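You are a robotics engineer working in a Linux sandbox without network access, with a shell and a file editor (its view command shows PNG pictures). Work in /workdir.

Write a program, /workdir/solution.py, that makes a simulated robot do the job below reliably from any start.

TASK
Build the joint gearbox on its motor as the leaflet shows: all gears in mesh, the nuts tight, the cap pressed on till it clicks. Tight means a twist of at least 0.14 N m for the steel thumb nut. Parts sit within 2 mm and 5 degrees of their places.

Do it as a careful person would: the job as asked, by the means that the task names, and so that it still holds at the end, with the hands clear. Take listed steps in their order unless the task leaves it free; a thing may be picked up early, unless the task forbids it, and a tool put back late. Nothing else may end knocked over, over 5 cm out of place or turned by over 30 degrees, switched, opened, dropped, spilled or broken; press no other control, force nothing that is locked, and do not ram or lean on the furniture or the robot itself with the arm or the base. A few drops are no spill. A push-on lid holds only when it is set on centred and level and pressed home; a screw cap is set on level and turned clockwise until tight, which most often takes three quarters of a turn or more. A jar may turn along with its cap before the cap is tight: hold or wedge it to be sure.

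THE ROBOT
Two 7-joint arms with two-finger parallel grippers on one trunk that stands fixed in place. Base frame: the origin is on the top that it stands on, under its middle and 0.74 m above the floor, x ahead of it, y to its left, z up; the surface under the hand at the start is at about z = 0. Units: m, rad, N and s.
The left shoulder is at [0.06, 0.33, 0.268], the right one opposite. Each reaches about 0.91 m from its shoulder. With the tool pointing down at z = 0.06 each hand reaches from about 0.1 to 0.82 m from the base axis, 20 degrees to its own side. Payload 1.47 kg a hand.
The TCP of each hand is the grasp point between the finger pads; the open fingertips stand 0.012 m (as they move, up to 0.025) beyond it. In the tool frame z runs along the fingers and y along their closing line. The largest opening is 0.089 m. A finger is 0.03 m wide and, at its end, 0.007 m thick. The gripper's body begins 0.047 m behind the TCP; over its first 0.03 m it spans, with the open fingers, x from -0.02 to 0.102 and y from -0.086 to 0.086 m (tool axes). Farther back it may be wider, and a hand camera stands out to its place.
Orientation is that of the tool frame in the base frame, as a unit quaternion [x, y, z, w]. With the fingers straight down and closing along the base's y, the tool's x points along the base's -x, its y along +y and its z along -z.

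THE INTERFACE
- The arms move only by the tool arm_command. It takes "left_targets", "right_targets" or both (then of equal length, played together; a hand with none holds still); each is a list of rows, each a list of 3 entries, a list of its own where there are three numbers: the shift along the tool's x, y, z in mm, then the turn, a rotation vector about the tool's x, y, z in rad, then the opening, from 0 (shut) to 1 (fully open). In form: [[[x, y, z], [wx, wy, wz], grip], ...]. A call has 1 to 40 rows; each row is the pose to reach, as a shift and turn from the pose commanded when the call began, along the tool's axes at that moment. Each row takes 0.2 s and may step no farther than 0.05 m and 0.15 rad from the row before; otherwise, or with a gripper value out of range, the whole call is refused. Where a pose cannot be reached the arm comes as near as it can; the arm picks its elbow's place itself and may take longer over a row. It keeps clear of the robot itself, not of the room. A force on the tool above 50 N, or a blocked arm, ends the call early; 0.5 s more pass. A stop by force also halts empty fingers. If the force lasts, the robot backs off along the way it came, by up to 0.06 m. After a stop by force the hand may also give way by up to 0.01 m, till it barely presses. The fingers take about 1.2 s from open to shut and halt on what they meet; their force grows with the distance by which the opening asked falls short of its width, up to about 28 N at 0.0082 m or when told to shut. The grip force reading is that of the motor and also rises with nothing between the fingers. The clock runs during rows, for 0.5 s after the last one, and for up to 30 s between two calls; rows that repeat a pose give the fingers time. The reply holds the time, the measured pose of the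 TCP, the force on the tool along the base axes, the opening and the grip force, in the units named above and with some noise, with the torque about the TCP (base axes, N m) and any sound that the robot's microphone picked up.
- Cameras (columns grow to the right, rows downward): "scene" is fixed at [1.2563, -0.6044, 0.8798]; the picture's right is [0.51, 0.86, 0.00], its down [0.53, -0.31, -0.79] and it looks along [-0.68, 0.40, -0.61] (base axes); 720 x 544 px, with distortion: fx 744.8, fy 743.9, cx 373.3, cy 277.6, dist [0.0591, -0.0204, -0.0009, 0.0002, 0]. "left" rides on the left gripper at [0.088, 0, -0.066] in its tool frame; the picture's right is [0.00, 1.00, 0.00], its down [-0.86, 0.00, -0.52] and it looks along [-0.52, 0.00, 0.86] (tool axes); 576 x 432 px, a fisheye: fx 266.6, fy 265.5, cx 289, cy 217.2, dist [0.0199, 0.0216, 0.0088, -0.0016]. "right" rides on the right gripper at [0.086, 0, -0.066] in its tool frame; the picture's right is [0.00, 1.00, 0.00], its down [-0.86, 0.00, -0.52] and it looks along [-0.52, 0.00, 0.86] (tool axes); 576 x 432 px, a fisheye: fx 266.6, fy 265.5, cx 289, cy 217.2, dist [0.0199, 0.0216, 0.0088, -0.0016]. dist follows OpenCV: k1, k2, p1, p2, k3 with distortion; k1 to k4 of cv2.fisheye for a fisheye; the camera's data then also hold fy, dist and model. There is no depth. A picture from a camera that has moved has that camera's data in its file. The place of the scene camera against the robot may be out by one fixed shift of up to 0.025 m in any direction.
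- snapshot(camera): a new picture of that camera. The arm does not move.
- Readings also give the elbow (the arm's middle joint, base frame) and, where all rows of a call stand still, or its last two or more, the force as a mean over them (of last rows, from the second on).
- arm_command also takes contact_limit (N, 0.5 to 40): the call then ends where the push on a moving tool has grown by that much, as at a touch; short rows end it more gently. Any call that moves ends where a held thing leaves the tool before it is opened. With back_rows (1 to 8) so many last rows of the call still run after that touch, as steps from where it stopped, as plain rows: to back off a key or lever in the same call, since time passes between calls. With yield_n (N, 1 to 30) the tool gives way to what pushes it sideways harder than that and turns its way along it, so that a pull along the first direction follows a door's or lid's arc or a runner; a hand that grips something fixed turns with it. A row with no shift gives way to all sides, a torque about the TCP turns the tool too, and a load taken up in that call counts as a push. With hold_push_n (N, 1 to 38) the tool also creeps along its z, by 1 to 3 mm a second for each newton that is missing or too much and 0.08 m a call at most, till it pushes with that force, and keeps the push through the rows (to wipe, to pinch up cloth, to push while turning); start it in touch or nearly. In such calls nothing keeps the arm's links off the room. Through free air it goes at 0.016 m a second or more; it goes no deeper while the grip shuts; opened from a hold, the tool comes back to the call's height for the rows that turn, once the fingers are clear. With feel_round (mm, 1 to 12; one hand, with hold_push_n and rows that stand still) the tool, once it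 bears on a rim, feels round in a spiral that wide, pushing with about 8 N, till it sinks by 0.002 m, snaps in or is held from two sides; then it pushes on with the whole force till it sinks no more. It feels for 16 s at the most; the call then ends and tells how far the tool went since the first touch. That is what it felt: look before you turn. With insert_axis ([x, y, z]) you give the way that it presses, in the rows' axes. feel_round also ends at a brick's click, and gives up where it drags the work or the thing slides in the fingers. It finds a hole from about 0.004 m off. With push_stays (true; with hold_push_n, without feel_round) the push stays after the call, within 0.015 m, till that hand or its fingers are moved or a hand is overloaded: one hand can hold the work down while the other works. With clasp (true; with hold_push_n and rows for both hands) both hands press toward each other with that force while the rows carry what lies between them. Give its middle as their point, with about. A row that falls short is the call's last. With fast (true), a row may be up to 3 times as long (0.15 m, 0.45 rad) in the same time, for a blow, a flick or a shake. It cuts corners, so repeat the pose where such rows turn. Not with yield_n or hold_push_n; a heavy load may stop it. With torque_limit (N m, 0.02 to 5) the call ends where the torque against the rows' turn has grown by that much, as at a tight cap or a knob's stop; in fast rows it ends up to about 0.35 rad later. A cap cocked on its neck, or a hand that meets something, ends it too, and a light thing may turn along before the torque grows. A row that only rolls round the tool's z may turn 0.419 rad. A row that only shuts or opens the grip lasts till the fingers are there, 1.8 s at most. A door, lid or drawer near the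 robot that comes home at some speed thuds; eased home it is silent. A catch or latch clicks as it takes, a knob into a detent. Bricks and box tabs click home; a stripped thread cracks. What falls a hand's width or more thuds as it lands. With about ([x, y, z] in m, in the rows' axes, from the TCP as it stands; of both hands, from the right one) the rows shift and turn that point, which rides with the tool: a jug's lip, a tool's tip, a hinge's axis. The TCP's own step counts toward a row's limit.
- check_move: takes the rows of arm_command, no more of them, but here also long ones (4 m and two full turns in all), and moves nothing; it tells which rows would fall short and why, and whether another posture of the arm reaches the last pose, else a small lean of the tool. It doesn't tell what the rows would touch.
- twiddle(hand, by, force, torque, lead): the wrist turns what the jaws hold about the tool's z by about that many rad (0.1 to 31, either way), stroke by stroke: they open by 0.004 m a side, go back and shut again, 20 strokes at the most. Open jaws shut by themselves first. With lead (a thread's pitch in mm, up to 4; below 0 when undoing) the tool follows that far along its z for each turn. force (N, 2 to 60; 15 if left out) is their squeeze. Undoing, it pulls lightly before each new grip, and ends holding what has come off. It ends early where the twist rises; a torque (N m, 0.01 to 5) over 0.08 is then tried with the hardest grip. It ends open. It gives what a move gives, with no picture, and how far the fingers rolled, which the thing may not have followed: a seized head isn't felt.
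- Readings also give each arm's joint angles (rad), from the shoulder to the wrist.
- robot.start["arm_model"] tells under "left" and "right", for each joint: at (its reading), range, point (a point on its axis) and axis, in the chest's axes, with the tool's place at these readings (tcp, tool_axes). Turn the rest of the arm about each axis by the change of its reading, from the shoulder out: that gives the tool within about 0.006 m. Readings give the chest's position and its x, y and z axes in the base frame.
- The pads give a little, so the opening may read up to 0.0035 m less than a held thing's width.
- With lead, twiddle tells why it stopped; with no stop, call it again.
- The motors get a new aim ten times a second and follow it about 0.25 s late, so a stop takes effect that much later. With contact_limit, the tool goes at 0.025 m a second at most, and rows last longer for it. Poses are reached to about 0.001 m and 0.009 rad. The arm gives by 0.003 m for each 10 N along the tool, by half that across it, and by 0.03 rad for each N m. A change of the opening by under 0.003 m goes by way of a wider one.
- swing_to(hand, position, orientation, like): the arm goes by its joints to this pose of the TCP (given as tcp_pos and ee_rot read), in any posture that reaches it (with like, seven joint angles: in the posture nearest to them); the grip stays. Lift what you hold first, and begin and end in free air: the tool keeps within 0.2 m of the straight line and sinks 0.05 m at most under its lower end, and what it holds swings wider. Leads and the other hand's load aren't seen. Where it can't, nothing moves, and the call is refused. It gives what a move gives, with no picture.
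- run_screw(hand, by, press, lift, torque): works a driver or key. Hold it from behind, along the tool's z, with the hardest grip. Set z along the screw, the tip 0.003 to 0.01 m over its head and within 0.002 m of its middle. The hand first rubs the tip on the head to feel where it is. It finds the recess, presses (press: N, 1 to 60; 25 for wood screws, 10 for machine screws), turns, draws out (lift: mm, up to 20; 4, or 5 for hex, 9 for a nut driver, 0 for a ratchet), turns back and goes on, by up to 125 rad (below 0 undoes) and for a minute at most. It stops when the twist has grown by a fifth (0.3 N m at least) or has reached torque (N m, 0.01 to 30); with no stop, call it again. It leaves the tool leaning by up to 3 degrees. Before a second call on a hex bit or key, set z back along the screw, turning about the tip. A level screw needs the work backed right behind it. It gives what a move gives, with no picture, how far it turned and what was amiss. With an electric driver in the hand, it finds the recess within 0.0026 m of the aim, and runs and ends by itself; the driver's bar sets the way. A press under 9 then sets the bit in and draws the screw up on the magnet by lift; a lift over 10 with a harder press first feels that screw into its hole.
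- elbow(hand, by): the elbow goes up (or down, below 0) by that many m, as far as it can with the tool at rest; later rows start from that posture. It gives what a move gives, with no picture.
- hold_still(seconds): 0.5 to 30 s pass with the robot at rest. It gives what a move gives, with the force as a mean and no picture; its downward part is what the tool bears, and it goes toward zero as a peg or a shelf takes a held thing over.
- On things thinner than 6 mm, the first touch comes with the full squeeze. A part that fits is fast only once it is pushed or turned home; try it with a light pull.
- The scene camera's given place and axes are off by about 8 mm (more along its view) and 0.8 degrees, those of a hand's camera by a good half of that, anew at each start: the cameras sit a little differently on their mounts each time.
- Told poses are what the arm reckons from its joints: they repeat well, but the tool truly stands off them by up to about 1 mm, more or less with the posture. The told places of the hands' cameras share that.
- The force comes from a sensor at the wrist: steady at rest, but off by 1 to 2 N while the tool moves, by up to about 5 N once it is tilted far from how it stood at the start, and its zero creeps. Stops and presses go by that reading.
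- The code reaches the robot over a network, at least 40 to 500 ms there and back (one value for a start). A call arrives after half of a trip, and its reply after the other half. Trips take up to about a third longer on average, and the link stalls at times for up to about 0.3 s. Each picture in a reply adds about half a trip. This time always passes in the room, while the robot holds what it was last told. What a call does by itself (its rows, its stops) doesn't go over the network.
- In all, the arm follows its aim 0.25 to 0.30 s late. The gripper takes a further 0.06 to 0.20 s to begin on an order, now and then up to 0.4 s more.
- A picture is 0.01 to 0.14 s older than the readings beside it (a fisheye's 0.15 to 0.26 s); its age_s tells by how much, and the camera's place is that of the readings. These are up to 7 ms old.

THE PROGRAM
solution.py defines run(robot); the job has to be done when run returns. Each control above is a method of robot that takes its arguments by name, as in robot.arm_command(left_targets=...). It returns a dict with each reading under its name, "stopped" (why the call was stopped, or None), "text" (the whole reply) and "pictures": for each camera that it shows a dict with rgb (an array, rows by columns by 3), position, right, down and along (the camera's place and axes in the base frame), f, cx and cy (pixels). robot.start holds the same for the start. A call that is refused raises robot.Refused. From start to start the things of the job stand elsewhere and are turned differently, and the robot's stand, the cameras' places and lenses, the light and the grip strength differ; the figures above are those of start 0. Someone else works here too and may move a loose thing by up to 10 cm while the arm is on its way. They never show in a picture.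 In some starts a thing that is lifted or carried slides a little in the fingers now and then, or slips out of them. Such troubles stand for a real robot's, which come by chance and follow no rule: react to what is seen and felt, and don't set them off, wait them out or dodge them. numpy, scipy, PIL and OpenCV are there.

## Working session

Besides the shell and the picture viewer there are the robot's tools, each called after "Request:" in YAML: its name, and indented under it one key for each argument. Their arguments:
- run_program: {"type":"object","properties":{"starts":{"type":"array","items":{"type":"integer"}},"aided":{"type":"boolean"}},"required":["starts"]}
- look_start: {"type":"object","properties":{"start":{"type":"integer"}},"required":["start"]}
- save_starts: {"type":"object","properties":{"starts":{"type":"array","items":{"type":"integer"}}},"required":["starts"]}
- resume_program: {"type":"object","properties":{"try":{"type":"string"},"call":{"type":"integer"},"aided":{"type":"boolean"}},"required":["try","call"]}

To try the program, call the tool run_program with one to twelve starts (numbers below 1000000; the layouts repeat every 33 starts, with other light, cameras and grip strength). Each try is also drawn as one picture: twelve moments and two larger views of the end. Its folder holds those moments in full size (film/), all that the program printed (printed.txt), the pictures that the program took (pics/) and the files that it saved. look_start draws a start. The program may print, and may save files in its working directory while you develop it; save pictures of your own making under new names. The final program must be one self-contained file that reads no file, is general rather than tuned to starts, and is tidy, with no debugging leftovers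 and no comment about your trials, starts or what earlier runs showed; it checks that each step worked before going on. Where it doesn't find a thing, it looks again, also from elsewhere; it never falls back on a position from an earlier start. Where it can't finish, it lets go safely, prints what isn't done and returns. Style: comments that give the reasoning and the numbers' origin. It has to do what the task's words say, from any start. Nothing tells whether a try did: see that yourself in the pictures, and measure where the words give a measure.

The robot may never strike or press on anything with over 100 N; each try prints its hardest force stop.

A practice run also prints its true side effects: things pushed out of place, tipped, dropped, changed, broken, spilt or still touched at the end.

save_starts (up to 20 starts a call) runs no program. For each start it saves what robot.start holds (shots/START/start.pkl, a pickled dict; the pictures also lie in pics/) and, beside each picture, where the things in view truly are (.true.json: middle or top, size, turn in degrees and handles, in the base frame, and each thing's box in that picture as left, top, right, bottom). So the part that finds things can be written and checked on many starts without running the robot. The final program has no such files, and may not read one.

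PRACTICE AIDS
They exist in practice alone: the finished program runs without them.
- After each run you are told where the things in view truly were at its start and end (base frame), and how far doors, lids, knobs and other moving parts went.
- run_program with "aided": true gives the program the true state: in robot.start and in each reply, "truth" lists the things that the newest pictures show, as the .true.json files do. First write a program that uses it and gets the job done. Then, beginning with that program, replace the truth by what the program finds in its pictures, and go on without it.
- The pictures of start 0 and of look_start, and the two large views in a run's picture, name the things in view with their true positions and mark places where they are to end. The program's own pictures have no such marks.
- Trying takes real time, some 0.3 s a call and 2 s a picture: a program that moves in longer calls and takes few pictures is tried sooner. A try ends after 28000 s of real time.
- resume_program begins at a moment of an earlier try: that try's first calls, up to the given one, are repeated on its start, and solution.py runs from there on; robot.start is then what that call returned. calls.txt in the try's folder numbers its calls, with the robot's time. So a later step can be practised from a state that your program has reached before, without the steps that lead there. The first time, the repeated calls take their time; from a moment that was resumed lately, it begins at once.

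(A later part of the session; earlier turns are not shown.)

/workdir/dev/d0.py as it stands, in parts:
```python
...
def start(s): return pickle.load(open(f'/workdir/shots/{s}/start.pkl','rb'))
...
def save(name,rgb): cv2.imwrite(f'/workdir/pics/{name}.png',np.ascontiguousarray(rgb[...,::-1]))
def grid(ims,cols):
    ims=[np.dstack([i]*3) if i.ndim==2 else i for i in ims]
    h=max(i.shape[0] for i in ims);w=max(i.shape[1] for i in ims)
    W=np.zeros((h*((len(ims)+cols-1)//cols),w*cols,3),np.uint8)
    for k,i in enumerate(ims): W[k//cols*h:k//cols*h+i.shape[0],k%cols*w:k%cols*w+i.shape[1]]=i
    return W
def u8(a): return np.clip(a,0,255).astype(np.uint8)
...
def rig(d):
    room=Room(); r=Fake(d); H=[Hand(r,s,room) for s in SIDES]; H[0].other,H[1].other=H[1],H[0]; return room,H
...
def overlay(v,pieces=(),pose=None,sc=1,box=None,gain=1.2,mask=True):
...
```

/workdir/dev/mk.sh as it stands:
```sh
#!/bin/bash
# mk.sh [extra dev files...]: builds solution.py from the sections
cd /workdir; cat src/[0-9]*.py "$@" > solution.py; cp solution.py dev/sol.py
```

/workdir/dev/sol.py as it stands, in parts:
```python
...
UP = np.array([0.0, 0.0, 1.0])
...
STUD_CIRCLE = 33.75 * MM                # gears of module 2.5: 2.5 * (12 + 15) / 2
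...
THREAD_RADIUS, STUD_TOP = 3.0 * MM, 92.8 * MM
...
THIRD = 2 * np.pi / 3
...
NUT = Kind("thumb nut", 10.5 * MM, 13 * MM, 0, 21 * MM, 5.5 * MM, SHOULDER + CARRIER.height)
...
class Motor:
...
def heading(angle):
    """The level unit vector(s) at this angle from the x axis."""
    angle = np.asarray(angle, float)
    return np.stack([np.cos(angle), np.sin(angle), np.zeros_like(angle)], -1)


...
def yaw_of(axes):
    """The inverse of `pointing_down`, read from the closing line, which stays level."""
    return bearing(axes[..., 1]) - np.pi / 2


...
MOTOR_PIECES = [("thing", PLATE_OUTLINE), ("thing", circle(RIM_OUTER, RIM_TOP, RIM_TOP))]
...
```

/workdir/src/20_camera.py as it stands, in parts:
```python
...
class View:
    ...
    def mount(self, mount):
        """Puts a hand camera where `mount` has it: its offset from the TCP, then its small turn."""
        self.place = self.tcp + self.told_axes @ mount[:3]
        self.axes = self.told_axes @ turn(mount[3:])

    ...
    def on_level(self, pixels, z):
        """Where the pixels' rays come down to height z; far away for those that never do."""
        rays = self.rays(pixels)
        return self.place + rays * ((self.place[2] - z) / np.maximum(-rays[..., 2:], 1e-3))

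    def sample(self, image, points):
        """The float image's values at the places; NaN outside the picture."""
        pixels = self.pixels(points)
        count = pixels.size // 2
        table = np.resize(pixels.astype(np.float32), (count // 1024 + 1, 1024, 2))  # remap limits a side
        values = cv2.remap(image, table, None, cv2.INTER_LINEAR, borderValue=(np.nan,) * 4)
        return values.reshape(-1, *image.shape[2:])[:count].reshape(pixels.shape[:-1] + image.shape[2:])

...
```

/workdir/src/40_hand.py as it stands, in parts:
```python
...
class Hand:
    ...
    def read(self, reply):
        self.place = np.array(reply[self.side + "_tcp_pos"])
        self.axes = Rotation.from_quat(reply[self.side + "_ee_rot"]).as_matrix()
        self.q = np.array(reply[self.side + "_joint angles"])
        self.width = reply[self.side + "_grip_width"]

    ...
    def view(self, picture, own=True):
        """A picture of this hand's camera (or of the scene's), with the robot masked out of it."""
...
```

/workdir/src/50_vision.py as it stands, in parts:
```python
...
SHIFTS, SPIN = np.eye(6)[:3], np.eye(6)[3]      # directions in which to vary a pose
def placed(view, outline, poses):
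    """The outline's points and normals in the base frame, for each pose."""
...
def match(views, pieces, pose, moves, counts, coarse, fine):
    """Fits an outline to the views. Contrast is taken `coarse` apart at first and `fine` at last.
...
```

```bash
cd /workdir && cat src/50_vision.py dev/d0.py
```

```text
# ========================================= Matching outlines =========================================
# An outline is an array of edge points in the thing's own axes. A row holds x, y, the outward normal,
# the direction in which its wall faces, and the wall's lower and upper height: a wall that faces
# the camera shows its lower edge against the background, any other its upper edge.
# A pose is (x, y, z, turn about z, tilt about x, tilt about y).

def circle(radius, low, high, count=48, hole=False, middle=(0, 0)):
    spokes = heading(np.arange(count) * 2 * np.pi / count)[:, :2]
    normals = -spokes if hole else spokes
    return np.c_[middle + radius * spokes, normals, normals, np.tile([low, high], (count, 1))]


def edge(a, b, low, high, count):
    """A straight edge with the thing on its left."""
    normal = unit(np.array([b[1] - a[1], a[0] - b[0]], float))
    return np.c_[np.linspace(a, b, count), np.tile([*normal, *normal, low, high], (count, 1))]


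def around(piece, count):
    """The piece repeated evenly round the z axis."""
    turns = turn(np.outer(np.arange(count) * 2 * np.pi / count, UP))[:, :2, :2]
    return np.vstack([np.c_[(piece[:, :6].reshape(-1, 2) @ t.T).reshape(-1, 6), piece[:, 6:]] for t in turns])


def tooth(base, base_width, tip, tip_width, low, high):
    """Both flanks and the tip of a tooth along the x axis, between two radii (all in mm)."""
    way = np.sign(tip - base)
    corners = np.array([(base, -way * base_width / 2), (tip, -way * tip_width / 2),
                        (tip, way * tip_width / 2), (base, way * base_width / 2)]) * MM
    piece = np.vstack([edge(*corners[:2], low * MM, high * MM, 3), edge(*corners[2:], low * MM, high * MM, 3)])
    piece[:, 4:6] = way, 0
    return piece


def outlines():
    """For each kind, pairs of (map, outline): silhouettes in its own colour, holes by darkness."""
    ring_tooth = tooth(54.5, 5.2, 51.5, 2.6, 0, 16)
    carrier_arm = np.vstack([edge(*np.multiply(ends, MM), 0, CARRIER.height, count) for ends, count in (
        (((14, -10), (39, -10)), 8), (((44.5, -4), (44.5, 4)), 4), (((39, 10), (14, 10)), 8))]
        + [circle(3.65 * MM, 1 * MM, CARRIER.height, 8, True, (STUD_CIRCLE, 0))])
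    return {
        RING: [(RING, circle(60.8 * MM, 0, RING.height, 126)), (RING, around(ring_tooth, 84).reshape(84, -1, 8)[1::2].reshape(-1, 8))],
        PLANET: [(PLANET, around(tooth(17.0, 3.8, 19.6, 2.5, 0, 12), 15)),
                 ("bright", circle(5.2 * MM, PLANET.height, PLANET.height, 32, True))],
        SUN: [(SUN, around(tooth(13.3, 3.4, 16.0, 2.4, 0, 12), 12)),
              ("bright", circle(4.2 * MM, SUN.height, SUN.height, 24, True))],
        CARRIER: [(CARRIER, around(carrier_arm, 3))],
        NUT: [(NUT, circle(10.2 * MM, 5 * MM, NUT.height)),
              ("bright", circle(3.1 * MM, NUT.height, NUT.height, 20, True))],
        CAP: [(CAP, circle(8.9 * MM, 0, CAP.height))]}


OUTLINES = outlines()
SHIFTS, SPIN = np.eye(6)[:3], np.eye(6)[3]      # directions in which to vary a pose


def placed(view, outline, poses):
    """The outline's points and normals in the base frame, for each pose."""
    axes = turn(np.c_[poses[:, 4:], np.zeros(len(poses))]) @ turn(np.outer(poses[:, 3], UP))
    points, normals, facing = (outline[:, i:i + 2] @ axes[:, :, :2].transpose(0, 2, 1) for i in (0, 2, 4))
    points = points + poses[:, None, :3]
    heights = np.where(((view.place - points) * facing).sum(-1) > 0, outline[:, 6], outline[:, 7])
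    return points + heights[..., None] * axes[:, None, :, 2], normals


def contrast(view, key, outline, poses, reach):
    """How much higher the map is just inside than just outside each point, from -1 to 1."""
    points, normals = placed(view, outline, poses)
    inside, outside_ = view.sample(view.maps[key], np.array([points - reach * normals, points + reach * normals]))
    return np.tanh(2 * (inside - outside_)) if key == "bright" else inside - outside_


def search(score, pose, moves, counts):
    """The best pose on a grid of so many moves each way, then on ever finer small grids.
    `score` takes poses and the grid's relative fineness."""
    moves = np.array(moves)
    wide = np.array(list(itertools.product(*[range(-count, count + 1) for count in counts])))
    poses = pose + wide @ moves
    pose = poses[np.argmax(np.concatenate([score(some, 1.0) for some in np.array_split(poses, 1 + len(poses) // 2000)]))]
    near = np.array(list(itertools.product((0, -1, 1), repeat=len(moves)))) @ moves
    for fineness in 0.5 ** np.arange(1, 6):
        for _ in range(6):
            best = np.argmax(score(pose + fineness * near, fineness))
            pose = pose + fineness * near[best]
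            if best == 0:
                break
    return pose


def match(views, pieces, pose, moves, counts, coarse, fine):
    """Fits an outline to the views. Contrast is taken `coarse` apart at first and `fine` at last.
    Returns the pose, the mean contrast of the points in view, and their share of all points."""
    def contrasts(poses, reach):
        return np.hstack([contrast(view, key, outline, poses, reach) for view in views for key, outline in pieces])

    def score(poses, fineness):
        reach = max(fine, coarse * fineness)        # two reaches give a peak in place of a plateau
        return np.nansum(contrasts(poses, reach), 1) + np.nansum(contrasts(poses, reach / 2), 1)

    pose = search(score, np.array(pose, float), moves, counts)
    values = contrasts(pose[None], 1.5 * fine)
    seen = np.isfinite(values)
    return pose, np.nansum(values) / max(seen.sum(), 1), seen.mean()


# ========================================== Finding things ==========================================

PLATE_OUTLINE = around(edge((PLATE_HALF, -0.055), (PLATE_HALF, 0.055), 0, PLATE_TOP, 14), 4)
MOTOR_PIECES = [("thing", PLATE_OUTLINE), ("thing", circle(RIM_OUTER, RIM_TOP, RIM_TOP))]


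def leaflet_outline():
    """The leaflet's lower edge and sides; it leans along x from the middle of its lower edge."""
    half = LEAFLET_WIDTH / 2
    sides = [edge((LEAFLET_RUN, half), (0.01, half), 0, 0, 24), edge((0.01, -half), (LEAFLET_RUN, -half), 0, 0, 24)]
    for side in sides:
        side[:, 6:] = side[:, :1] * LEAFLET_HEIGHT / LEAFLET_RUN
    return np.vstack([edge((0, half), (0, -half), 0, 0, 40)] + sides)


def find_motor(views):
    """The place where all views show something of the motor's size with bare table round it."""
    spokes = heading(np.arange(12) * np.pi / 6)
    body = np.vstack([r * spokes + UP * z for r, z in ((0.02, RIM_TOP), (0.05, RIM_TOP), (0.055, PLATE_TOP))])
    places = np.array(list(itertools.product(np.arange(0.1, 0.85, 0.01), np.arange(-0.6, 0.6, 0.01), [0.0])))
    score = 0
    for view in views:
        inside = view.sample(view.maps[NUT] - view.maps[CARRIER], places[:, None] + body)
        beside = view.sample(view.maps[NUT], places[:, None] + 0.125 * np.vstack([spokes, spokes @ turn(UP * 0.26)]))
        score = score + 2 * np.nan_to_num(inside - 0.8).mean(1) + np.nan_to_num(0.5 - beside).mean(1)
    return places[np.argmax(score)]


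def fit_motor(views, middle):
    pose, quality, _ = match(views, MOTOR_PIECES, [*middle, 0, 0, 0], [*SHIFTS[:2] * 0.008, SPIN * np.pi / 16],
                             (4, 4, 4), 0.016, 0.004)
    return Motor(pose[:3], pose[3]), quality


def fit_leaflet(views, motor):
    """The leaflet stands within half a metre of the motor and roughly faces it."""
    pieces = [(NUT, leaflet_outline())]
    fits = []
    for angle in motor.square + np.arange(4) * np.pi / 2:
        moves = [np.r_[heading(angle + a), 0, 0, 0] * 0.02 for a in (0, np.pi / 2)] + [SPIN * 0.1]
        pose, quality, share = match(views, pieces, [*motor.middle + 0.19 * heading(angle), angle, 0, 0],
                                     moves, (5, 9, 4), 0.035, 0.006)
        fits.append((quality * share, angle, pose))
    quality, angle, pose = max(fits, key=lambda fit: fit[0])
    return (pose[:3], heading(pose[3])), heading(angle), quality


def fit_wall(views, motor, toward):
    """The wall rises where the table ends behind the leaflet; the motor is set square to it."""
    line = edge((0, 0.7), (0, -0.7), 0, 0, 100)
    pose, quality, share = match(views, [(NUT, line)], [*motor.middle + 0.5 * toward, bearing(toward), 0, 0],
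                                 [np.r_[toward, 0, 0, 0] * 0.01], (15,), 0.03, 0.008)
    return (toward, pose[:3] @ toward), quality * share


import sys,pickle,json,time; sys.path.insert(0,'/workdir/dev')
from sol import *
import sol
np.set_printoptions(precision=3,suppress=True,linewidth=190)
def start(s): return pickle.load(open(f'/workdir/shots/{s}/start.pkl','rb'))
def truth(s):
    out={}
    for c in ('scene','left','right'):
        for t in json.load(open(f'/workdir/shots/{s}/pics/000_{c}.true.json'))['things']: out[(t['name'],tuple(t['centre']))]=t
    return list(out.values())
def named(T,n): return [t for t in T if n in t['name']]
def save(name,rgb): cv2.imwrite(f'/workdir/pics/{name}.png',np.ascontiguousarray(rgb[...,::-1]))
def grid(ims,cols):
    ims=[np.dstack([i]*3) if i.ndim==2 else i for i in ims]
    h=max(i.shape[0] for i in ims);w=max(i.shape[1] for i in ims)
    W=np.zeros((h*((len(ims)+cols-1)//cols),w*cols,3),np.uint8)
    for k,i in enumerate(ims): W[k//cols*h:k//cols*h+i.shape[0],k%cols*w:k%cols*w+i.shape[1]]=i
    return W
def u8(a): return np.clip(a,0,255).astype(np.uint8)
class Fake:
    class Refused(Exception): pass
    def __init__(s,d): s.start=d
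def rig(d):
    room=Room(); r=Fake(d); H=[Hand(r,s,room) for s in SIDES]; H[0].other,H[1].other=H[1],H[0]; return room,H
def startviews(d,H): return [H[0].view(d['pictures']['scene'],False)]+[h.view(d['pictures'][h.side]) for h in H]
def overlay(v,pieces=(),pose=None,sc=1,box=None,gain=1.2,mask=True):
    im=v.rgb.astype(np.float32)*gain
    if mask: im[~v.known]=im[~v.known]*.6+[60,0,60]
    if box is None: box=(0,0,im.shape[1],im.shape[0])
    im=u8(cv2.resize(im[box[1]:box[3],box[0]:box[2]],None,fx=sc,fy=sc,interpolation=cv2.INTER_CUBIC))
    for item in pieces:
        o=item[1]; p=item[2] if len(item)>2 else pose
        for u in (v.pixels(placed(v,o,np.array([p],float))[0][0])-box[:2]+.5)*sc-.5: cv2.circle(im,(int(round(u[0])),int(round(u[1]))),1,(0,255,0) if sc>1.5 else (255,255,0),-1)
    return im
```

```bash
cd /workdir && cat dev/v6.py dev/xh.py dev/t5h.py dev/lib0.py && ls runs runs/007* runs/017* | head -80
```

```text
from d0 import *
ims=[]
for s in range(37):
    t0=time.time(); d=start(s); T=truth(s); room,H=rig(d); V=startviews(d,H)
    m=named(T,'motor')[0]; l=named(T,'leaflet')[0]; mc=np.array(m['centre'])*[1,1,0]
    c=find_motor(V); mo,q=fit_motor(V,c); (foot,back),tw,ql=fit_leaflet(V,mo); wall,qw=fit_wall(V,mo,tw)
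    tb=heading(np.radians(l['yaw']+90)); tf=np.array(l['centre'])*[1,1,0]-tb*.0965
    print(s,'motor',np.round((c-mc)[:2]*1000),np.round((mo.middle-mc)[:2]*1000),'%.1f q%.2f'%(np.degrees(wrap(mo.square-np.radians(m['yaw']),np.pi/2)),q),'leaf',np.round([(foot-tf)@tb*1000,(foot-tf)@np.cross(UP,tb)*1000]),'%.1f q%.2f'%(np.degrees(wrap(bearing(back)-bearing(tb))),ql),'wall %.3f q%.2f'%(wall[1]-mc@tw,qw),'%.1fs'%(time.time()-t0))
    if s in (1,8):
        P=[(0,o,[*mo.middle,mo.square,0,0]) for k,o in MOTOR_PIECES]+[(0,leaflet_outline(),[*foot,bearing(back),0,0])]
        ims+=[overlay(v,P) for v in V]
save('v2',grid(ims,3))
import pickle,time
D=pointing_down
class X:
    def __init__(s,robot):
        s.robot=robot; s.last=robot.start; s.arms={h:Arm(h,robot.start if 'arm_model' in robot.start else pickle.load(open('/workdir/shots/0/start.pkl','rb'))) for h in SIDES}; s.h='right'; s.log=[]; s.aim={}; s.g={h:None for h in SIDES}; s.truth=robot.start.get('truth')
    def pose(s): return np.array(s.last[s.h+'_tcp_pos']),Rotation.from_quat(s.last[s.h+'_ee_rot']).as_matrix()
    def rep(s,tag,p=None,R=None):
        p1,R1=s.pose(); l=s.last; h=s.h
        print(tag,'t%.0f'%l['t'],np.round(p1*1000,1),'' if p is None else 'e'+str(np.round((p1-p)*1000,1))+str(np.round(rotvec(R1@R.T)*1000).astype(int)),'F',l[h+'_force'],'T',l[h+'_torque'],'w',l[h+'_grip_width'],l[h+'_finger_force'],(l['stopped'] or '').split(': ')[-1][:60],[(k,v) for k,v in l.items() if not k.startswith(('left_','right_','chest','stopped')) and 'joints allow' not in k and k not in('text','t','truth','pictures','arm_model')] or '')
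    def swing(s,p,R,sw=0):
        a=s.arms[s.h]; q,ok=a.solve(np.array([p]),R[None],a.guess(np.array([p]),sw))
        if not ok[0]: print('IK bad',q)
        s.last=s.robot.swing_to(hand=s.h,position=list(map(float,p)),orientation=Rotation.from_matrix(R).as_quat().tolist(),like=q[0].tolist())
        s.aim[s.h]=(np.array(p,float),R); s.rep('swing',p,R)
    def go(s,p=None,R=None,w=None,step=.03,hold=0,tag='go',quiet=False,**k):
        p0,R0=s.aim.get(s.h) or s.pose(); p=p0 if p is None else np.array(p,float); R=R0 if R is None else R
        if w is not None: s.g[s.h]=w/FULL_OPENING
        if s.g[s.h] is None: s.g[s.h]=0. if s.last[s.h+'_finger_force']>10 else min(1,s.last[s.h+'_grip_width']/FULL_OPENING)
        d=R0.T@(p-p0); r=rotvec(R0.T@R)
        n=int(min(40-hold,max(1,np.ceil(np.linalg.norm(d)/step),np.ceil(np.linalg.norm(r)/.14))))
        rows=[[(d*1000*i/n).tolist(),(r*i/n).tolist(),s.g[s.h]] for i in range(1,n+1)]; rows+=[rows[-1]]*hold
        s.last=s.robot.arm_command(**{s.h+'_targets':rows},**k)
        s.aim[s.h]=s.pose() if s.last['stopped'] or 'hold_push_n' in k else (p,R)
        if not quiet: s.rep(tag,p,R)
    def to(s,p=None,R=None,**k):
        p0,R0=s.aim.get(s.h) or s.pose(); p=p0 if p is None else np.array(p,float); R=R0 if R is None else R
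        for i in range(3):
            s.go(p,R,**dict(k,quiet=True)); p1,R1=s.pose()
            if np.linalg.norm(p1-p)<.0013 and np.linalg.norm(rotvec(R1@R.T))<.011: return
            s.aim[s.h]=(p1,R1)
        s.rep('SHORT',p,R); raise SystemExit
    def rows(s,pts,tag='rows',turns=None,**k):
        p0,R0=s.aim.get(s.h) or s.pose()
        rows=[[(R0.T@np.array(d)*1000).tolist(),[0,0,0] if turns is None else (R0.T@np.array(turns[i])).tolist(),s.g[s.h]] for i,d in enumerate(pts)]
        s.last=s.robot.arm_command(**{s.h+'_targets':rows},**k); s.aim[s.h]=s.pose(); s.rep(tag)
    def text(s): print('   TEXT',' | '.join(t for t in s.last['text'].split('\n') if not t.startswith(('left_','right_','chest','t:','truth'))))
    def settle(s,p,n=4):
        for i in range(n):
            e=np.array(p)-s.pose()[0]
            if np.linalg.norm(e[:2])<.00015: break
            s.go(s.aim[s.h][0]+e*[.7,.7,0],hold=1,quiet=True)
        s.rep('settled%d'%i,np.array(p),s.aim[s.h][1])
    def down(s,z,**k): s.go(at_height((s.aim.get(s.h) or s.pose())[0],z),**k)
    def snap(s,tag,c=None):
        o=s.robot.snapshot(camera=c or s.h); s.truth=o.get('truth'); s.log.append((tag,c or s.h,o,{k:v for k,v in s.last.items() if k!='pictures'}))
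        pickle.dump(s.log,open('log.pkl','wb'))
    def tell(s,name,near=None):
        T=s.truth if isinstance(s.truth,list) else s.truth['things']
        for t in T:
            if name in t['name'] and (near is None or apart(t['centre'],near)<.08): print('   truth',t['name'],t['centre'],t['yaw'],t['tilt'],t['foot_top_z'])
    def thing(s,name,near):
        T=s.truth if isinstance(s.truth,list) else s.truth['things']
        t=min((t for t in T if name in t['name']),key=lambda t:apart(t['centre'],near)); return np.array(t['centre']),np.radians(t['yaw'])
M=np.array([.43016,.0302,0]); STUDS=[M+STUD_CIRCLE*heading(np.radians(a)) for a in (90,210,330)]
np.set_printoptions(suppress=True,linewidth=200)
def insert(x,z,R,name,push=3,feel=4,limit=8):
    for i in range(3):
        x.down(z-.0005,R=R,step=.002,contact_limit=limit,tag='touch')
        if x.pose()[0][2]<z+.0015: break
        x.rows([[0,0,0]]*2,hold_push_n=push,feel_round=feel,tag='feel')
        if x.pose()[0][2]<z+.0015: break
def gpose(c,tip,R):
    lean=np.arccos(-R[2,2]); sx=-np.sign(R[2,0]) if lean>.01 else 0
    p=np.array(c,float)-R@[sx*min(.010,.04*lean),0,.0254]
    p[2]=tip-(R@[sx*.015,0,.0254])[2]; return p
def pick(x,name,near,tip,w=.034,yaw=0,lean=0,up=.15):
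    c=np.array(near+[0]); R=D(yaw,lean)
    x.to(at_height(gpose(c,tip,R),.15),R,w=w,hold=2); x.snap('pl'); c,ph=x.thing(name,c); g=gpose(c,tip,R)
    x.to(g+[0,0,.03]); x.to(g,hold=1); x.go(w=0,hold=2,tag='shut')
    x.to(at_height(g,up),hold=2); return ph
def planet(x,near,k,rph,off=0,dph=0,yaw=0):
    P=2*np.pi/42
    ph=pick(x,'planet',near,.0175,yaw=yaw)-yaw
    s=STUDS[k]; b=bearing(s-M)
    d=wrap(rph-b,P); want=b+d*42/15; PP=2*np.pi/15
    yaw0=wrap(b+np.pi/2,np.pi); yaw=yaw0+wrap(want-ph-yaw0,PP)+dph
    s=s+[off,0,0]
    x.to(at_height(s,.15),D(yaw)); x.to(at_height(s,.139),hold=1); x.snap('plover'); x.tell('planet',M)
    insert(x,.052+.0429,D(yaw),'planet')
    x.go(w=.023,hold=3,quiet=True); x.down(.15,hold=2,quiet=True); x.snap('pldone'); x.tell('planet',M); x.tell('ring')
import numpy as np, cv2, pickle, json
from scipy.spatial.transform import Rotation as Rot
from scipy.optimize import least_squares
from scipy import ndimage as ndi
np.set_printoptions(precision=4,suppress=True,linewidth=170)
class Cam:
    def __init__(s,p,d=None):
        s.rgb=p['rgb']; s.p=np.array(p['position'],float); R=np.c_[p['right'],p['down'],p['along']]
        u,_,v=np.linalg.svd(R); s.R=u@v; s.p0=s.p.copy(); s.R0=s.R.copy()
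        s.f=np.array([p['f'],p['fy']]); s.c=np.array([p['cx'],p['cy']]); s.k=np.array(p['dist']); s.fish=p['model']=='fisheye'
        if d is not None: s.fix(d)
    def fix(s,d):
        s.p=s.p0+s.R0@d[:3]; s.R=s.R0@Rot.from_rotvec(d[3:6]).as_matrix(); return s
    def proj(s,X):
        Y=(np.asarray(X)-s.p)@s.R
        if s.fish:
            r=np.hypot(Y[...,0],Y[...,1])+1e-12; t=np.arctan2(r,Y[...,2]); t2=t*t; k=s.k
            return Y[...,:2]*(t*(1+t2*(k[0]+t2*(k[1]+t2*(k[2]+t2*k[3]))))/r)[...,None]*s.f+s.c
        x=Y[...,0]/Y[...,2];y=Y[...,1]/Y[...,2];r2=np.minimum(x*x+y*y,1.5);k=s.k;g=1+r2*(k[0]+r2*(k[1]+r2*k[4]))
        return np.stack([x*g+2*k[2]*x*y+k[3]*(r2+2*x*x),y*g+k[2]*(r2+2*y*y)+2*k[3]*x*y],-1)*s.f+s.c
    def ray(s,uv):
        m=(np.asarray(uv,float)-s.c)/s.f; k=s.k
        if s.fish:
            rd=np.linalg.norm(m,axis=-1)+1e-12; t=rd.copy()
            for _ in range(10): t2=t*t; t=rd/(1+t2*(k[0]+t2*(k[1]+t2*(k[2]+t2*k[3]))))
            return np.concatenate([m*(np.sin(t)/rd)[...,None],np.cos(t)[...,None]],-1)@s.R.T
        n=m.copy()
        for _ in range(10): r2=(n*n).sum(-1,keepdims=True); n=m/(1+r2*(k[0]+r2*k[1]))
        d=np.concatenate([n,np.ones_like(n[...,:1])],-1); return (d/np.linalg.norm(d,axis=-1,keepdims=True))@s.R.T
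    def hit(s,uv,z):
        d=s.ray(uv); return s.p+d*((z-s.p[2])/d[...,2])[...,None]
    def ortho(s,c,z,half,res):
        g=np.arange(-half,half+res/2,res); X,Y=np.meshgrid(c[0]+g,c[1]-g)
        uv=s.proj(np.stack([X,Y,np.full_like(X,z)],-1)).astype(np.float32)
        return cv2.remap(s.rgb,uv[...,0],uv[...,1],cv2.INTER_CUBIC)
def loadlog(run):
    return [(tag,Cam(o['pictures'][c]),c,last) for tag,c,o,last in pickle.load(open(f'/workdir/runs/{run}/log.pkl','rb'))]
def save(name,rgb): cv2.imwrite(f'/workdir/pics/{name}.png',np.ascontiguousarray(rgb[...,::-1]))
def grid(ims,cols):
    h=max(i.shape[0] for i in ims);w=max(i.shape[1] for i in ims)
    W=np.zeros((h*((len(ims)+cols-1)//cols),w*cols,3),np.uint8)
    for k,i in enumerate(ims): W[k//cols*h:k//cols*h+i.shape[0],k%cols*w:k%cols*w+i.shape[1]]=i
    return W
def circ(c,r,z,n=120,a0=0,a1=2*np.pi):
    a=np.linspace(a0,a1,n,endpoint=False); return np.stack([c[0]+r*np.cos(a),c[1]+r*np.sin(a),np.full(n,z)],-1)
def show(cam,curves,box=None,sc=3,gain=1.3):
    if box is None: box=(0,0,cam.rgb.shape[1],cam.rgb.shape[0])
    im=cv2.resize(cam.rgb[box[1]:box[3],box[0]:box[2]],None,fx=sc,fy=sc,interpolation=cv2.INTER_CUBIC)
    im=np.clip(im*float(gain),0,255).astype(np.uint8)
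    for X in curves:
        for u in (cam.proj(X)-box[:2]+.5)*sc-.5:
            if 0<=u[0]<im.shape[1]-1 and 0<=u[1]<im.shape[0]-1: im[int(round(u[1])),int(round(u[0]))]=(255,255,0)
    return im
def edges(cam,X,N,w=3.,pol=0,chan=None):
    u=cam.proj(X); T=np.cross(N,[0,0,1.]) if N.shape[-1]==3 else None
    t=cam.proj(X+T*1e-4)-u; n=np.stack([-t[:,1],t[:,0]],-1); n/=np.linalg.norm(n,axis=1,keepdims=True)
    n*=np.sign(((cam.proj(X+N*1e-4)-u)*n).sum(1))[:,None]
    s=np.arange(-w-2,w+2.01,.25); P=u[:,None]+n[:,None]*s[None,:,None]
    if not hasattr(cam,'g'): cam.g=cv2.GaussianBlur(cam.rgb.astype(np.float32),(0,0),.6)
    V=np.stack([ndi.map_coordinates(cam.g[...,k],[P[...,1],P[...,0]],order=3,mode='nearest') for k in range(3)],-1)
    G=ndi.gaussian_filter1d(V,1,axis=1,order=1)*4
    if chan is not None: m=G@np.array(chan,float)
    else: m=np.linalg.norm(G,axis=-1) if pol==0 else pol*G.sum(-1)/1.73
    m=m[:,7:-7]; s=s[7:-7]; k=np.argmax(m[:,1:-1],1)+1; i=np.arange(len(u))
    a,b,c=m[i,k-1],m[i,k],m[i,k+1]; off=s[k]+.25*np.clip(.5*(a-c)/np.minimum(a-2*b+c,-1e-6),-1,1)
    H,W=cam.rgb.shape[:2]; ok=(u[:,0]>5)&(u[:,0]<W-5)&(u[:,1]>5)&(u[:,1]<H-5)&(b>=a)&(b>=c)
    return u+n*off[:,None],n,b*ok
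def calib007():
    L=loadlog('007_start0'); x=np.array([430.1641,30.2122,54.3683,66.1817,61.6505,7.9992,0.2916,70.,-2.6319,-0.0755,1.3053,3.9814,0.1304,1.8518])/1000
    c=L[0][1]; l=L[0][3]; R=Rot.from_quat(l['right_ee_rot']).as_matrix(); Rm=R.T@c.R0; pm=R.T@(c.p0-l['right_tcp_pos'])
    for _,c,_,l in L:
        Rt=c.R0@Rm.T; c.p0=np.array(l['right_tcp_pos'])+Rt@pm; c.fix(x[8:14])
    return L,x
runs:
004_start7
005_start0
006_start0
007_start0
008_start0
009_start0
010_start0
011_start0
012_start0
013_start0
014_start0
015_start0
016_start0
017_start0
018_start0

runs/007_start0:
calls.txt
film
film.png
log.pkl
pics
printed.txt
solution.py

runs/017_start0:
calls.txt
film
film.png
log.pkl
pics
printed.txt
solution.py
```

View /workdir/pics/v2.png

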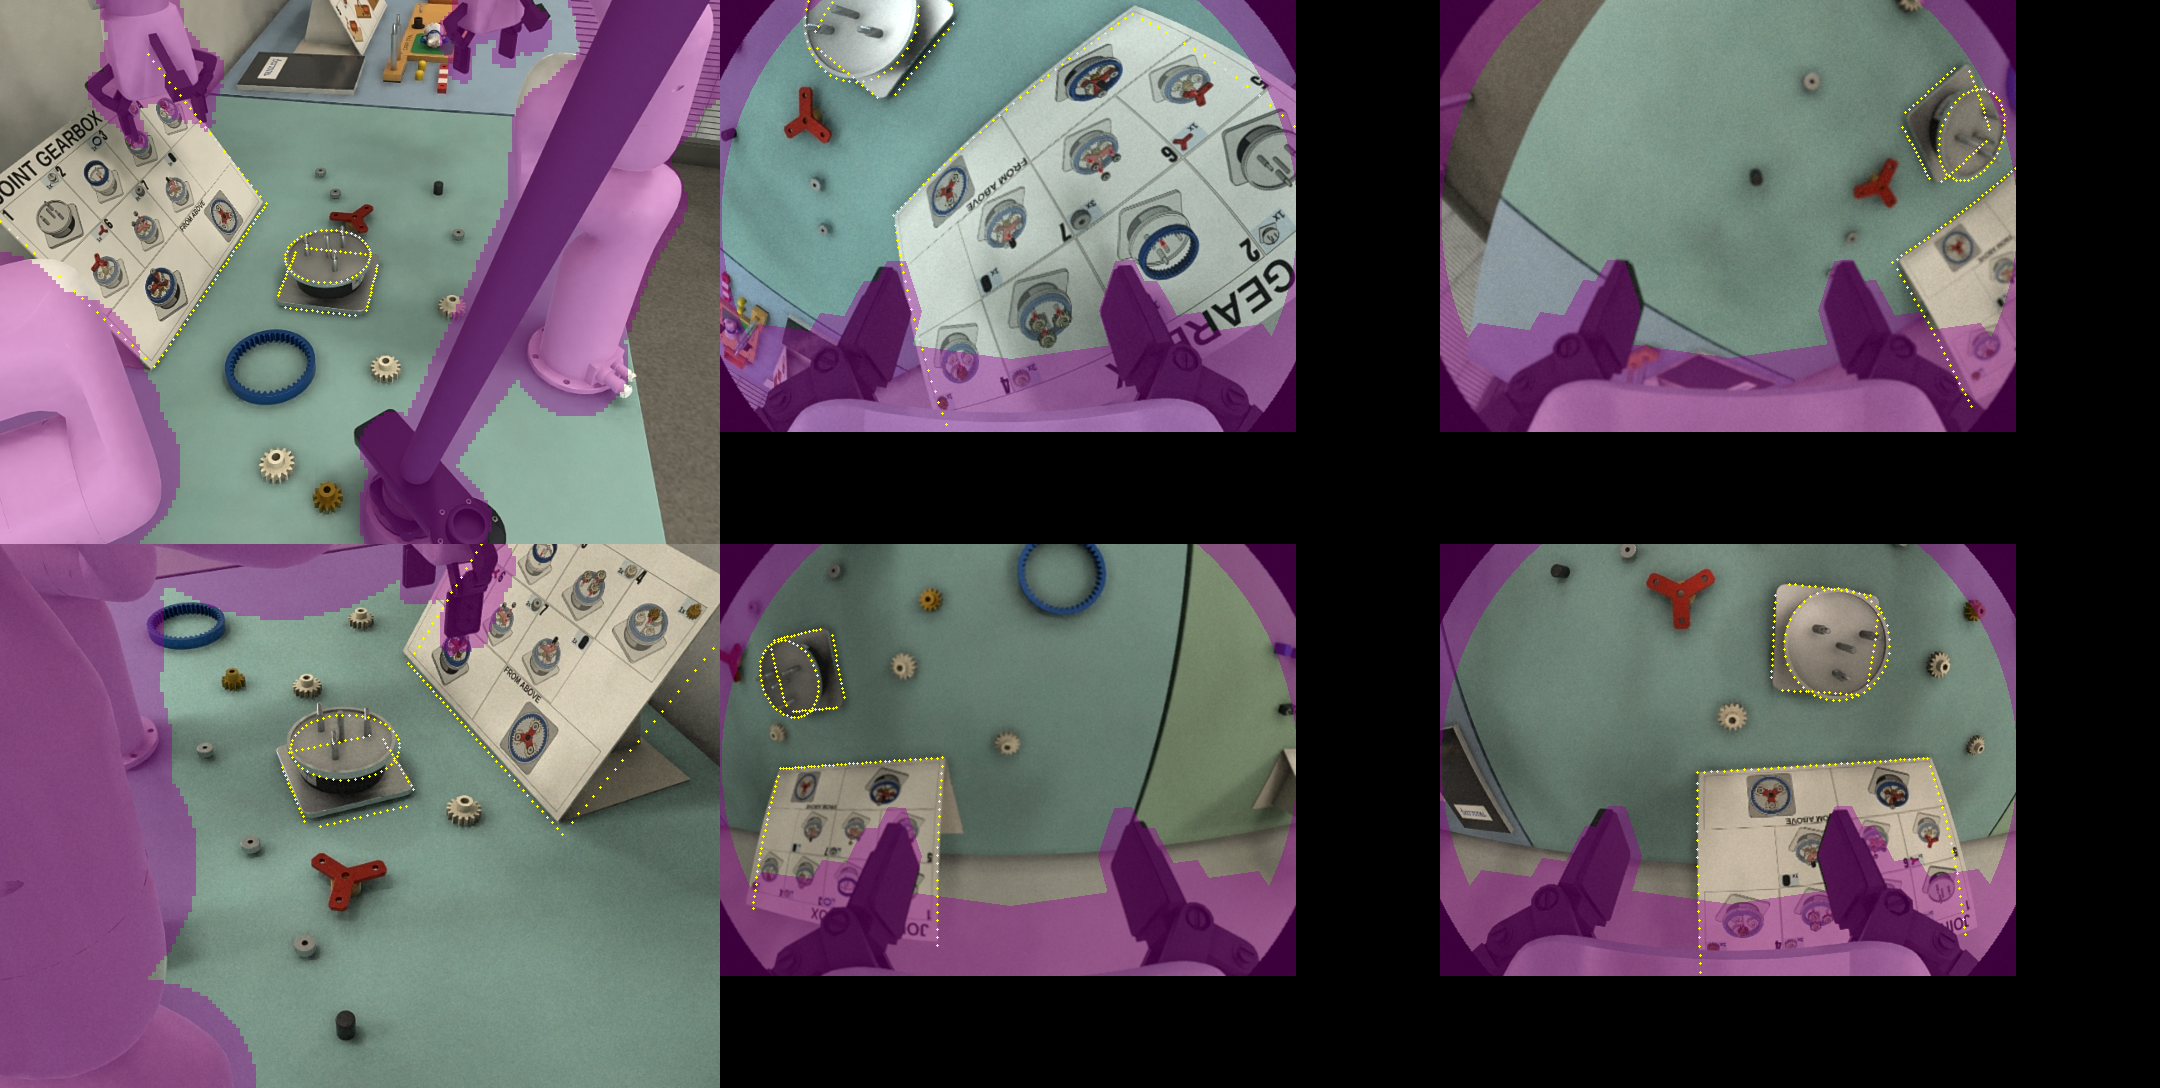

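```bash
cd /workdir && cat >> dev/d0.py <<'EOF'

def logviews(run,s=0,idx=None,mount=None):
    """views of an old experiment log, with a rig of that start"""
    d=start(s); room,H=rig(d); out=[]
    for i,(tag,c,o,last) in enumerate(pickle.load(open(f'/workdir/runs/{run}/log.pkl','rb'))):
        if idx is not None and i not in idx: continue
        for h in H: h.read(last)
        h=H[1] if c=='right' else H[0]
        if mount is not None and c=='right': h.mount=mount(h) if callable(mount) else mount
        v=h.view(o['pictures'][c],c!='scene'); v.tag=tag; v.truth=o.get('truth'); v.toolpose=(h.place,h.axes,h.width); out.append(v)
    return room,H,out
EOF
cat > dev/c1.py <<'EOF'
from d0 import *
room,H,V=logviews('007_start0',idx=range(10))
for v in V: print(v.tag,v.tcp,np.degrees(yaw_of(v.toolpose[1])).round(),v.toolpose[2])
pose=[.43016,.0302,0,0,0,0]
save('c1',grid([overlay(v,MOTOR_PIECES,pose) for v in V[:6]]+[u8(np.nan_to_num(v.maps[NUT],nan=.5)*255) for v in V[3:6]],3))
EOF
cd dev && python c1.py
```

```text
motor_axis [0.429 0.03  0.15 ] 0.0 0.0888
motor_axis [0.43 0.03 0.15] -46.0 0.0888
motor_axis [0.431 0.03  0.15 ] -92.0 0.0888
motor_axis [0.43 0.03 0.15] -138.0 0.0888
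motor_axis [0.43 0.03 0.15] -177.0 0.0888
motor_top [0.401 0.029 0.144] -177.0 0.0888
motor_top [ 0.427 -0.057  0.134] -92.0 0.0888
motor_top [0.517 0.029 0.135] -0.0 0.0888
motor_top [0.516 0.03  0.234] 0.0 0.0888
motor_side [ 0.33 -0.03  0.08] 23.0 0.0888
```

View /workdir/pics/c1.png

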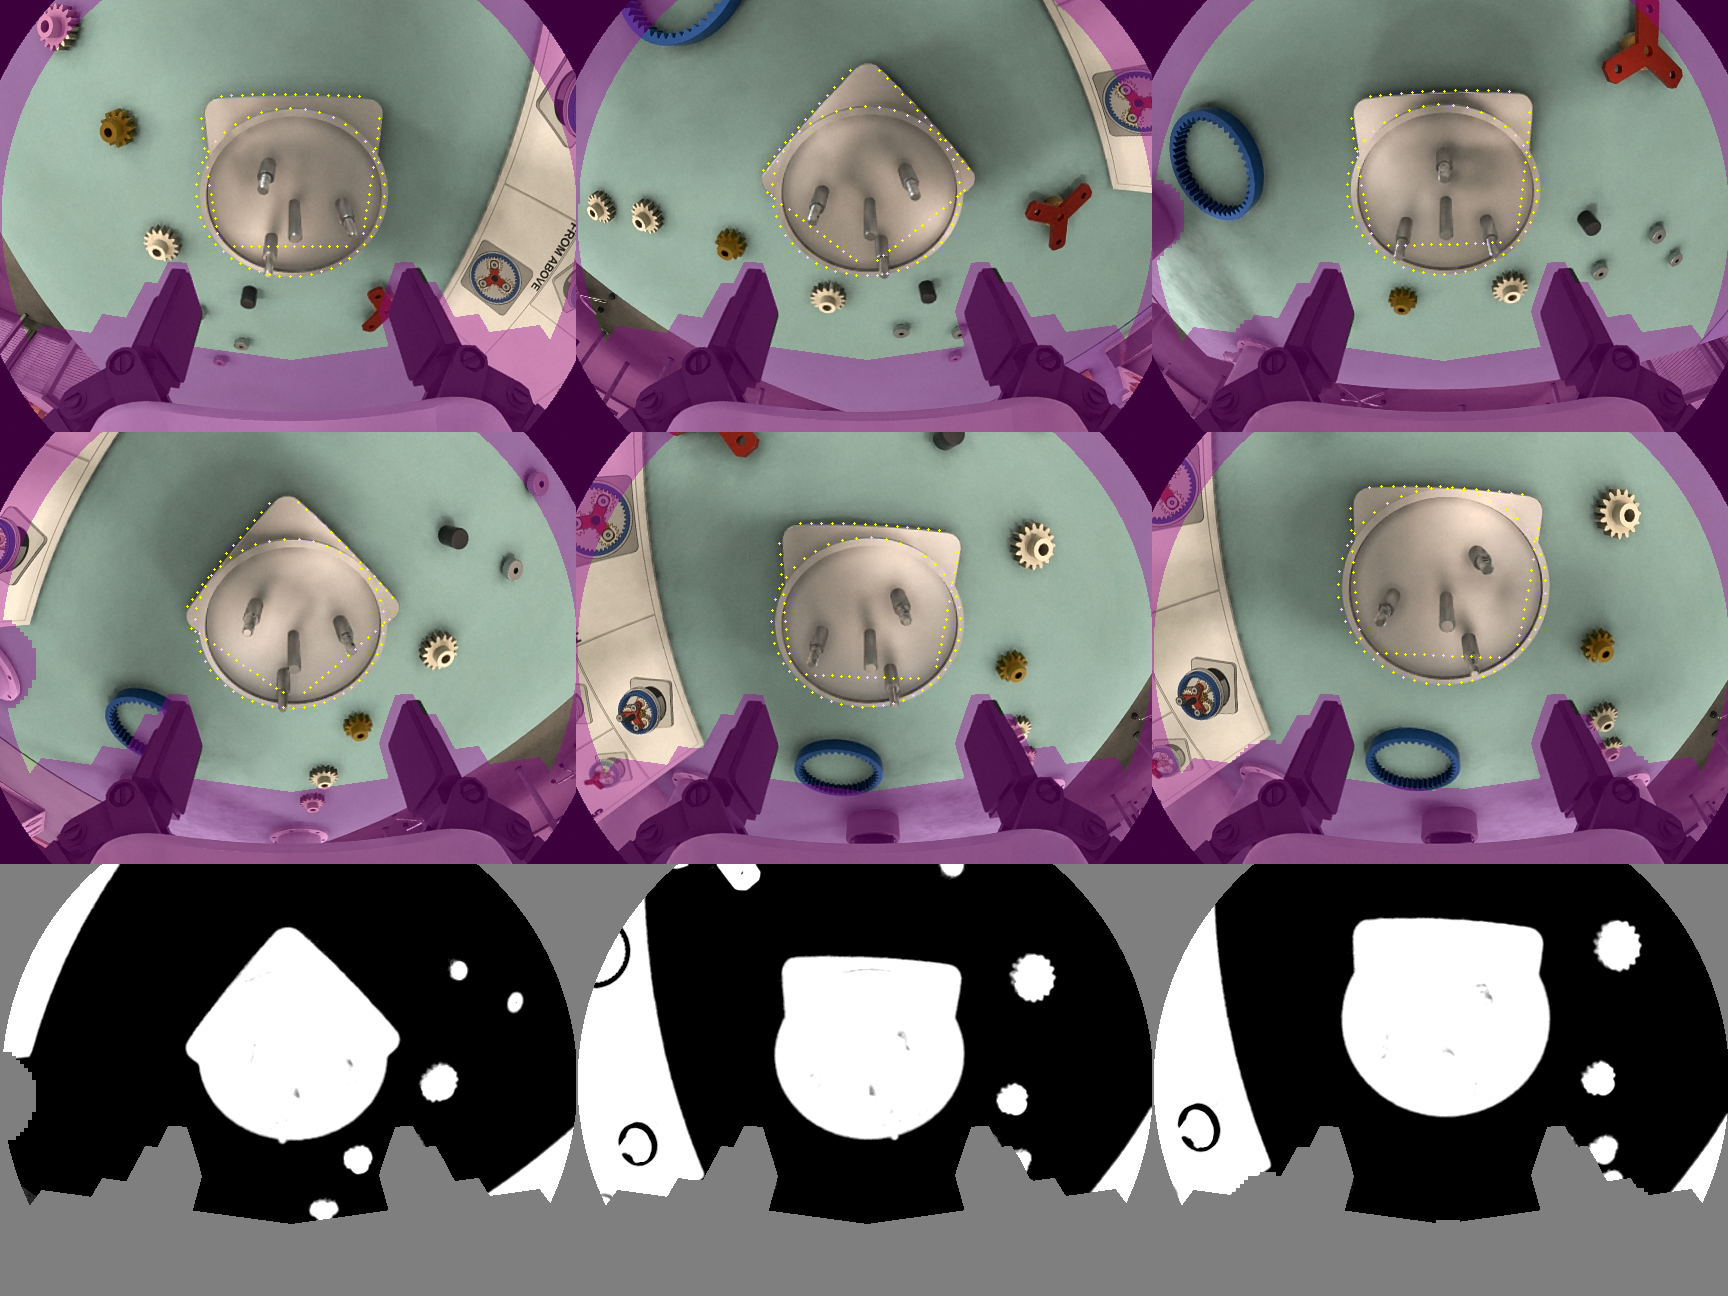

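```bash
cd /workdir && cat >> src/50_vision.py <<'EOF'
def edge_marks(view, outline, pose):
    """The outline's points that stand against bare table, and the pixels of the edges beside them.
    An edge is where the picture changes fastest within 4 px; a colour map would widen the thing."""
    (points,), (normals,) = placed(view, outline, pose[None])
    across = normals * np.linalg.norm(points - view.place, axis=1, keepdims=True) / view.focal[0]
    steps = np.linspace(-4, 4, 33)
    lines = points[:, None] + steps[:, None] * across[:, None]
    thing = view.sample(view.maps["thing"], lines)
    good = (thing[:, 0] > 0.6) & (thing[:, -1] < 0.4)
    colours = view.sample(cv2.GaussianBlur(view.rgb.astype(np.float32), (0, 0), 0.6), lines[good])
    slopes = np.linalg.norm(ndimage.gaussian_filter1d(colours, 2, axis=1, order=1), axis=-1)
    weights = slopes ** 4 * (np.abs(steps - steps[slopes.argmax(1), None]) < 1.6)
    offsets = weights @ steps / weights.sum(1)
    return outline[good], view.pixels(points[good] + offsets[:, None] * across[good])


def calibrate(views, told, motor):
    """The camera mount and the motor's pose with which one hand's views of the motor agree best,
    and the median miss in pixels."""
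    outline = np.vstack([piece for _, piece in MOTOR_PIECES])
    outline[:, 6] = outline[:, 7]       # from above, upper edges show best

    def misses(x):
        pose, result = np.r_[x[6:8], 0, x[8], 0, 0], []
        for view, (rows, pixels) in zip(views, marks):
            view.mount(x[:6])
            (points,), (normals,) = placed(view, rows, pose[None])
            miss = ((view.on_level(pixels, points[:, 2:]) - points) * normals).sum(1)
            result.append(miss / np.linalg.norm(points - view.place, axis=1) * view.focal[0])
        # A mount is said to be off by about 4 mm and 0.008 rad; that settles what no view shows.
        return np.concatenate(result + [(x[:6] - told) / np.repeat([0.004, 0.008], 3)])

    x = np.r_[told, motor.middle[:2], motor.square]
    poses = [match([view], MOTOR_PIECES, [*motor.middle, motor.square, 0, 0],
                   [*SHIFTS[:2] * 0.004, SPIN * 0.04], (4, 4, 2), 0.008, 0.002)[0] for view in views]
    for _ in range(3):
        marks = [edge_marks(view, outline, pose) for view, pose in zip(views, poses)]
        x = least_squares(misses, x, loss="soft_l1", f_scale=0.3, x_scale=0.003).x
        poses = [np.r_[x[6:8], 0, x[8], 0, 0]] * len(views)
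    return x[:6], Motor(poses[0][:3], x[8]), np.median(np.abs(misses(x)))


def find_stud(views, motor):
    """One stud lies square to the foot. On the smooth tray the studs show as strong edges."""
    def edges(angle):
        studs = motor.middle + STUD_CIRCLE * heading(angle + THIRD * np.arange(3))
        skins = THREAD_RADIUS * heading(np.arange(8) * np.pi / 4) + UP * np.linspace(0.065, 0.09, 6)[:, None, None]
        return sum(np.nansum(view.sample(image, studs[:, None, None] + skins)) for view, image in zip(views, images))

    images = [ndimage.gaussian_gradient_magnitude(np.log(view.rgb.mean(-1, dtype=np.float32) + 8), 1) for view in views]
    return max(motor.square + np.arange(4) * np.pi / 2, key=edges)


EOF
cat > dev/c2.py <<'EOF'
from d0 import *
room,H,V=logviews('007_start0',idx=range(10))
told=H[1].mount.copy(); print(told*1000)
for idx in (range(9),(0,2,4),(0,3,8),(1,3,4,8),(0,4)):
    vs=[V[i] for i in idx]
    for v in vs: v.mount(told)
    t0=time.time(); m,mo,e=calibrate(vs,told,Motor(np.array([.438,.024,0]),.04)); print(idx,(m-told)*1000,mo.middle*1000,np.degrees(mo.square).round(2),round(e,3),np.degrees(find_stud(vs,mo)).round(1),'%.1fs'%(time.time()-t0))
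EOF
dev/mk.sh && cd dev && python c2.py
```

```text
[  -0.525  -39.815 -101.643    0.       0.       0.   ]
range(0, 9) [-2.736  0.525 -0.573  2.979  0.707  2.803] [430.08  30.29   0.  ] -0.08 0.241 89.9 0.6s
(0, 2, 4) [-2.611  0.128 -0.657  1.19   0.282  0.641] [430.07   30.336   0.   ] 0.03 0.177 90.0 0.2s
(0, 3, 8) [-1.506  0.544 -1.133  2.334 -4.093  3.276] [430.032  30.585   0.   ] -0.28 0.277 89.7 0.2s
(1, 3, 4, 8) [-3.334  1.873 -0.398  8.24   3.131  2.928] [429.875  30.389   0.   ] -0.07 0.268 89.9 0.3s
(0, 4) [-2.599  0.321 -0.595  2.258  0.251  0.609] [430.113  30.322   0.   ] -0.02 0.165 90.0 0.2s
```

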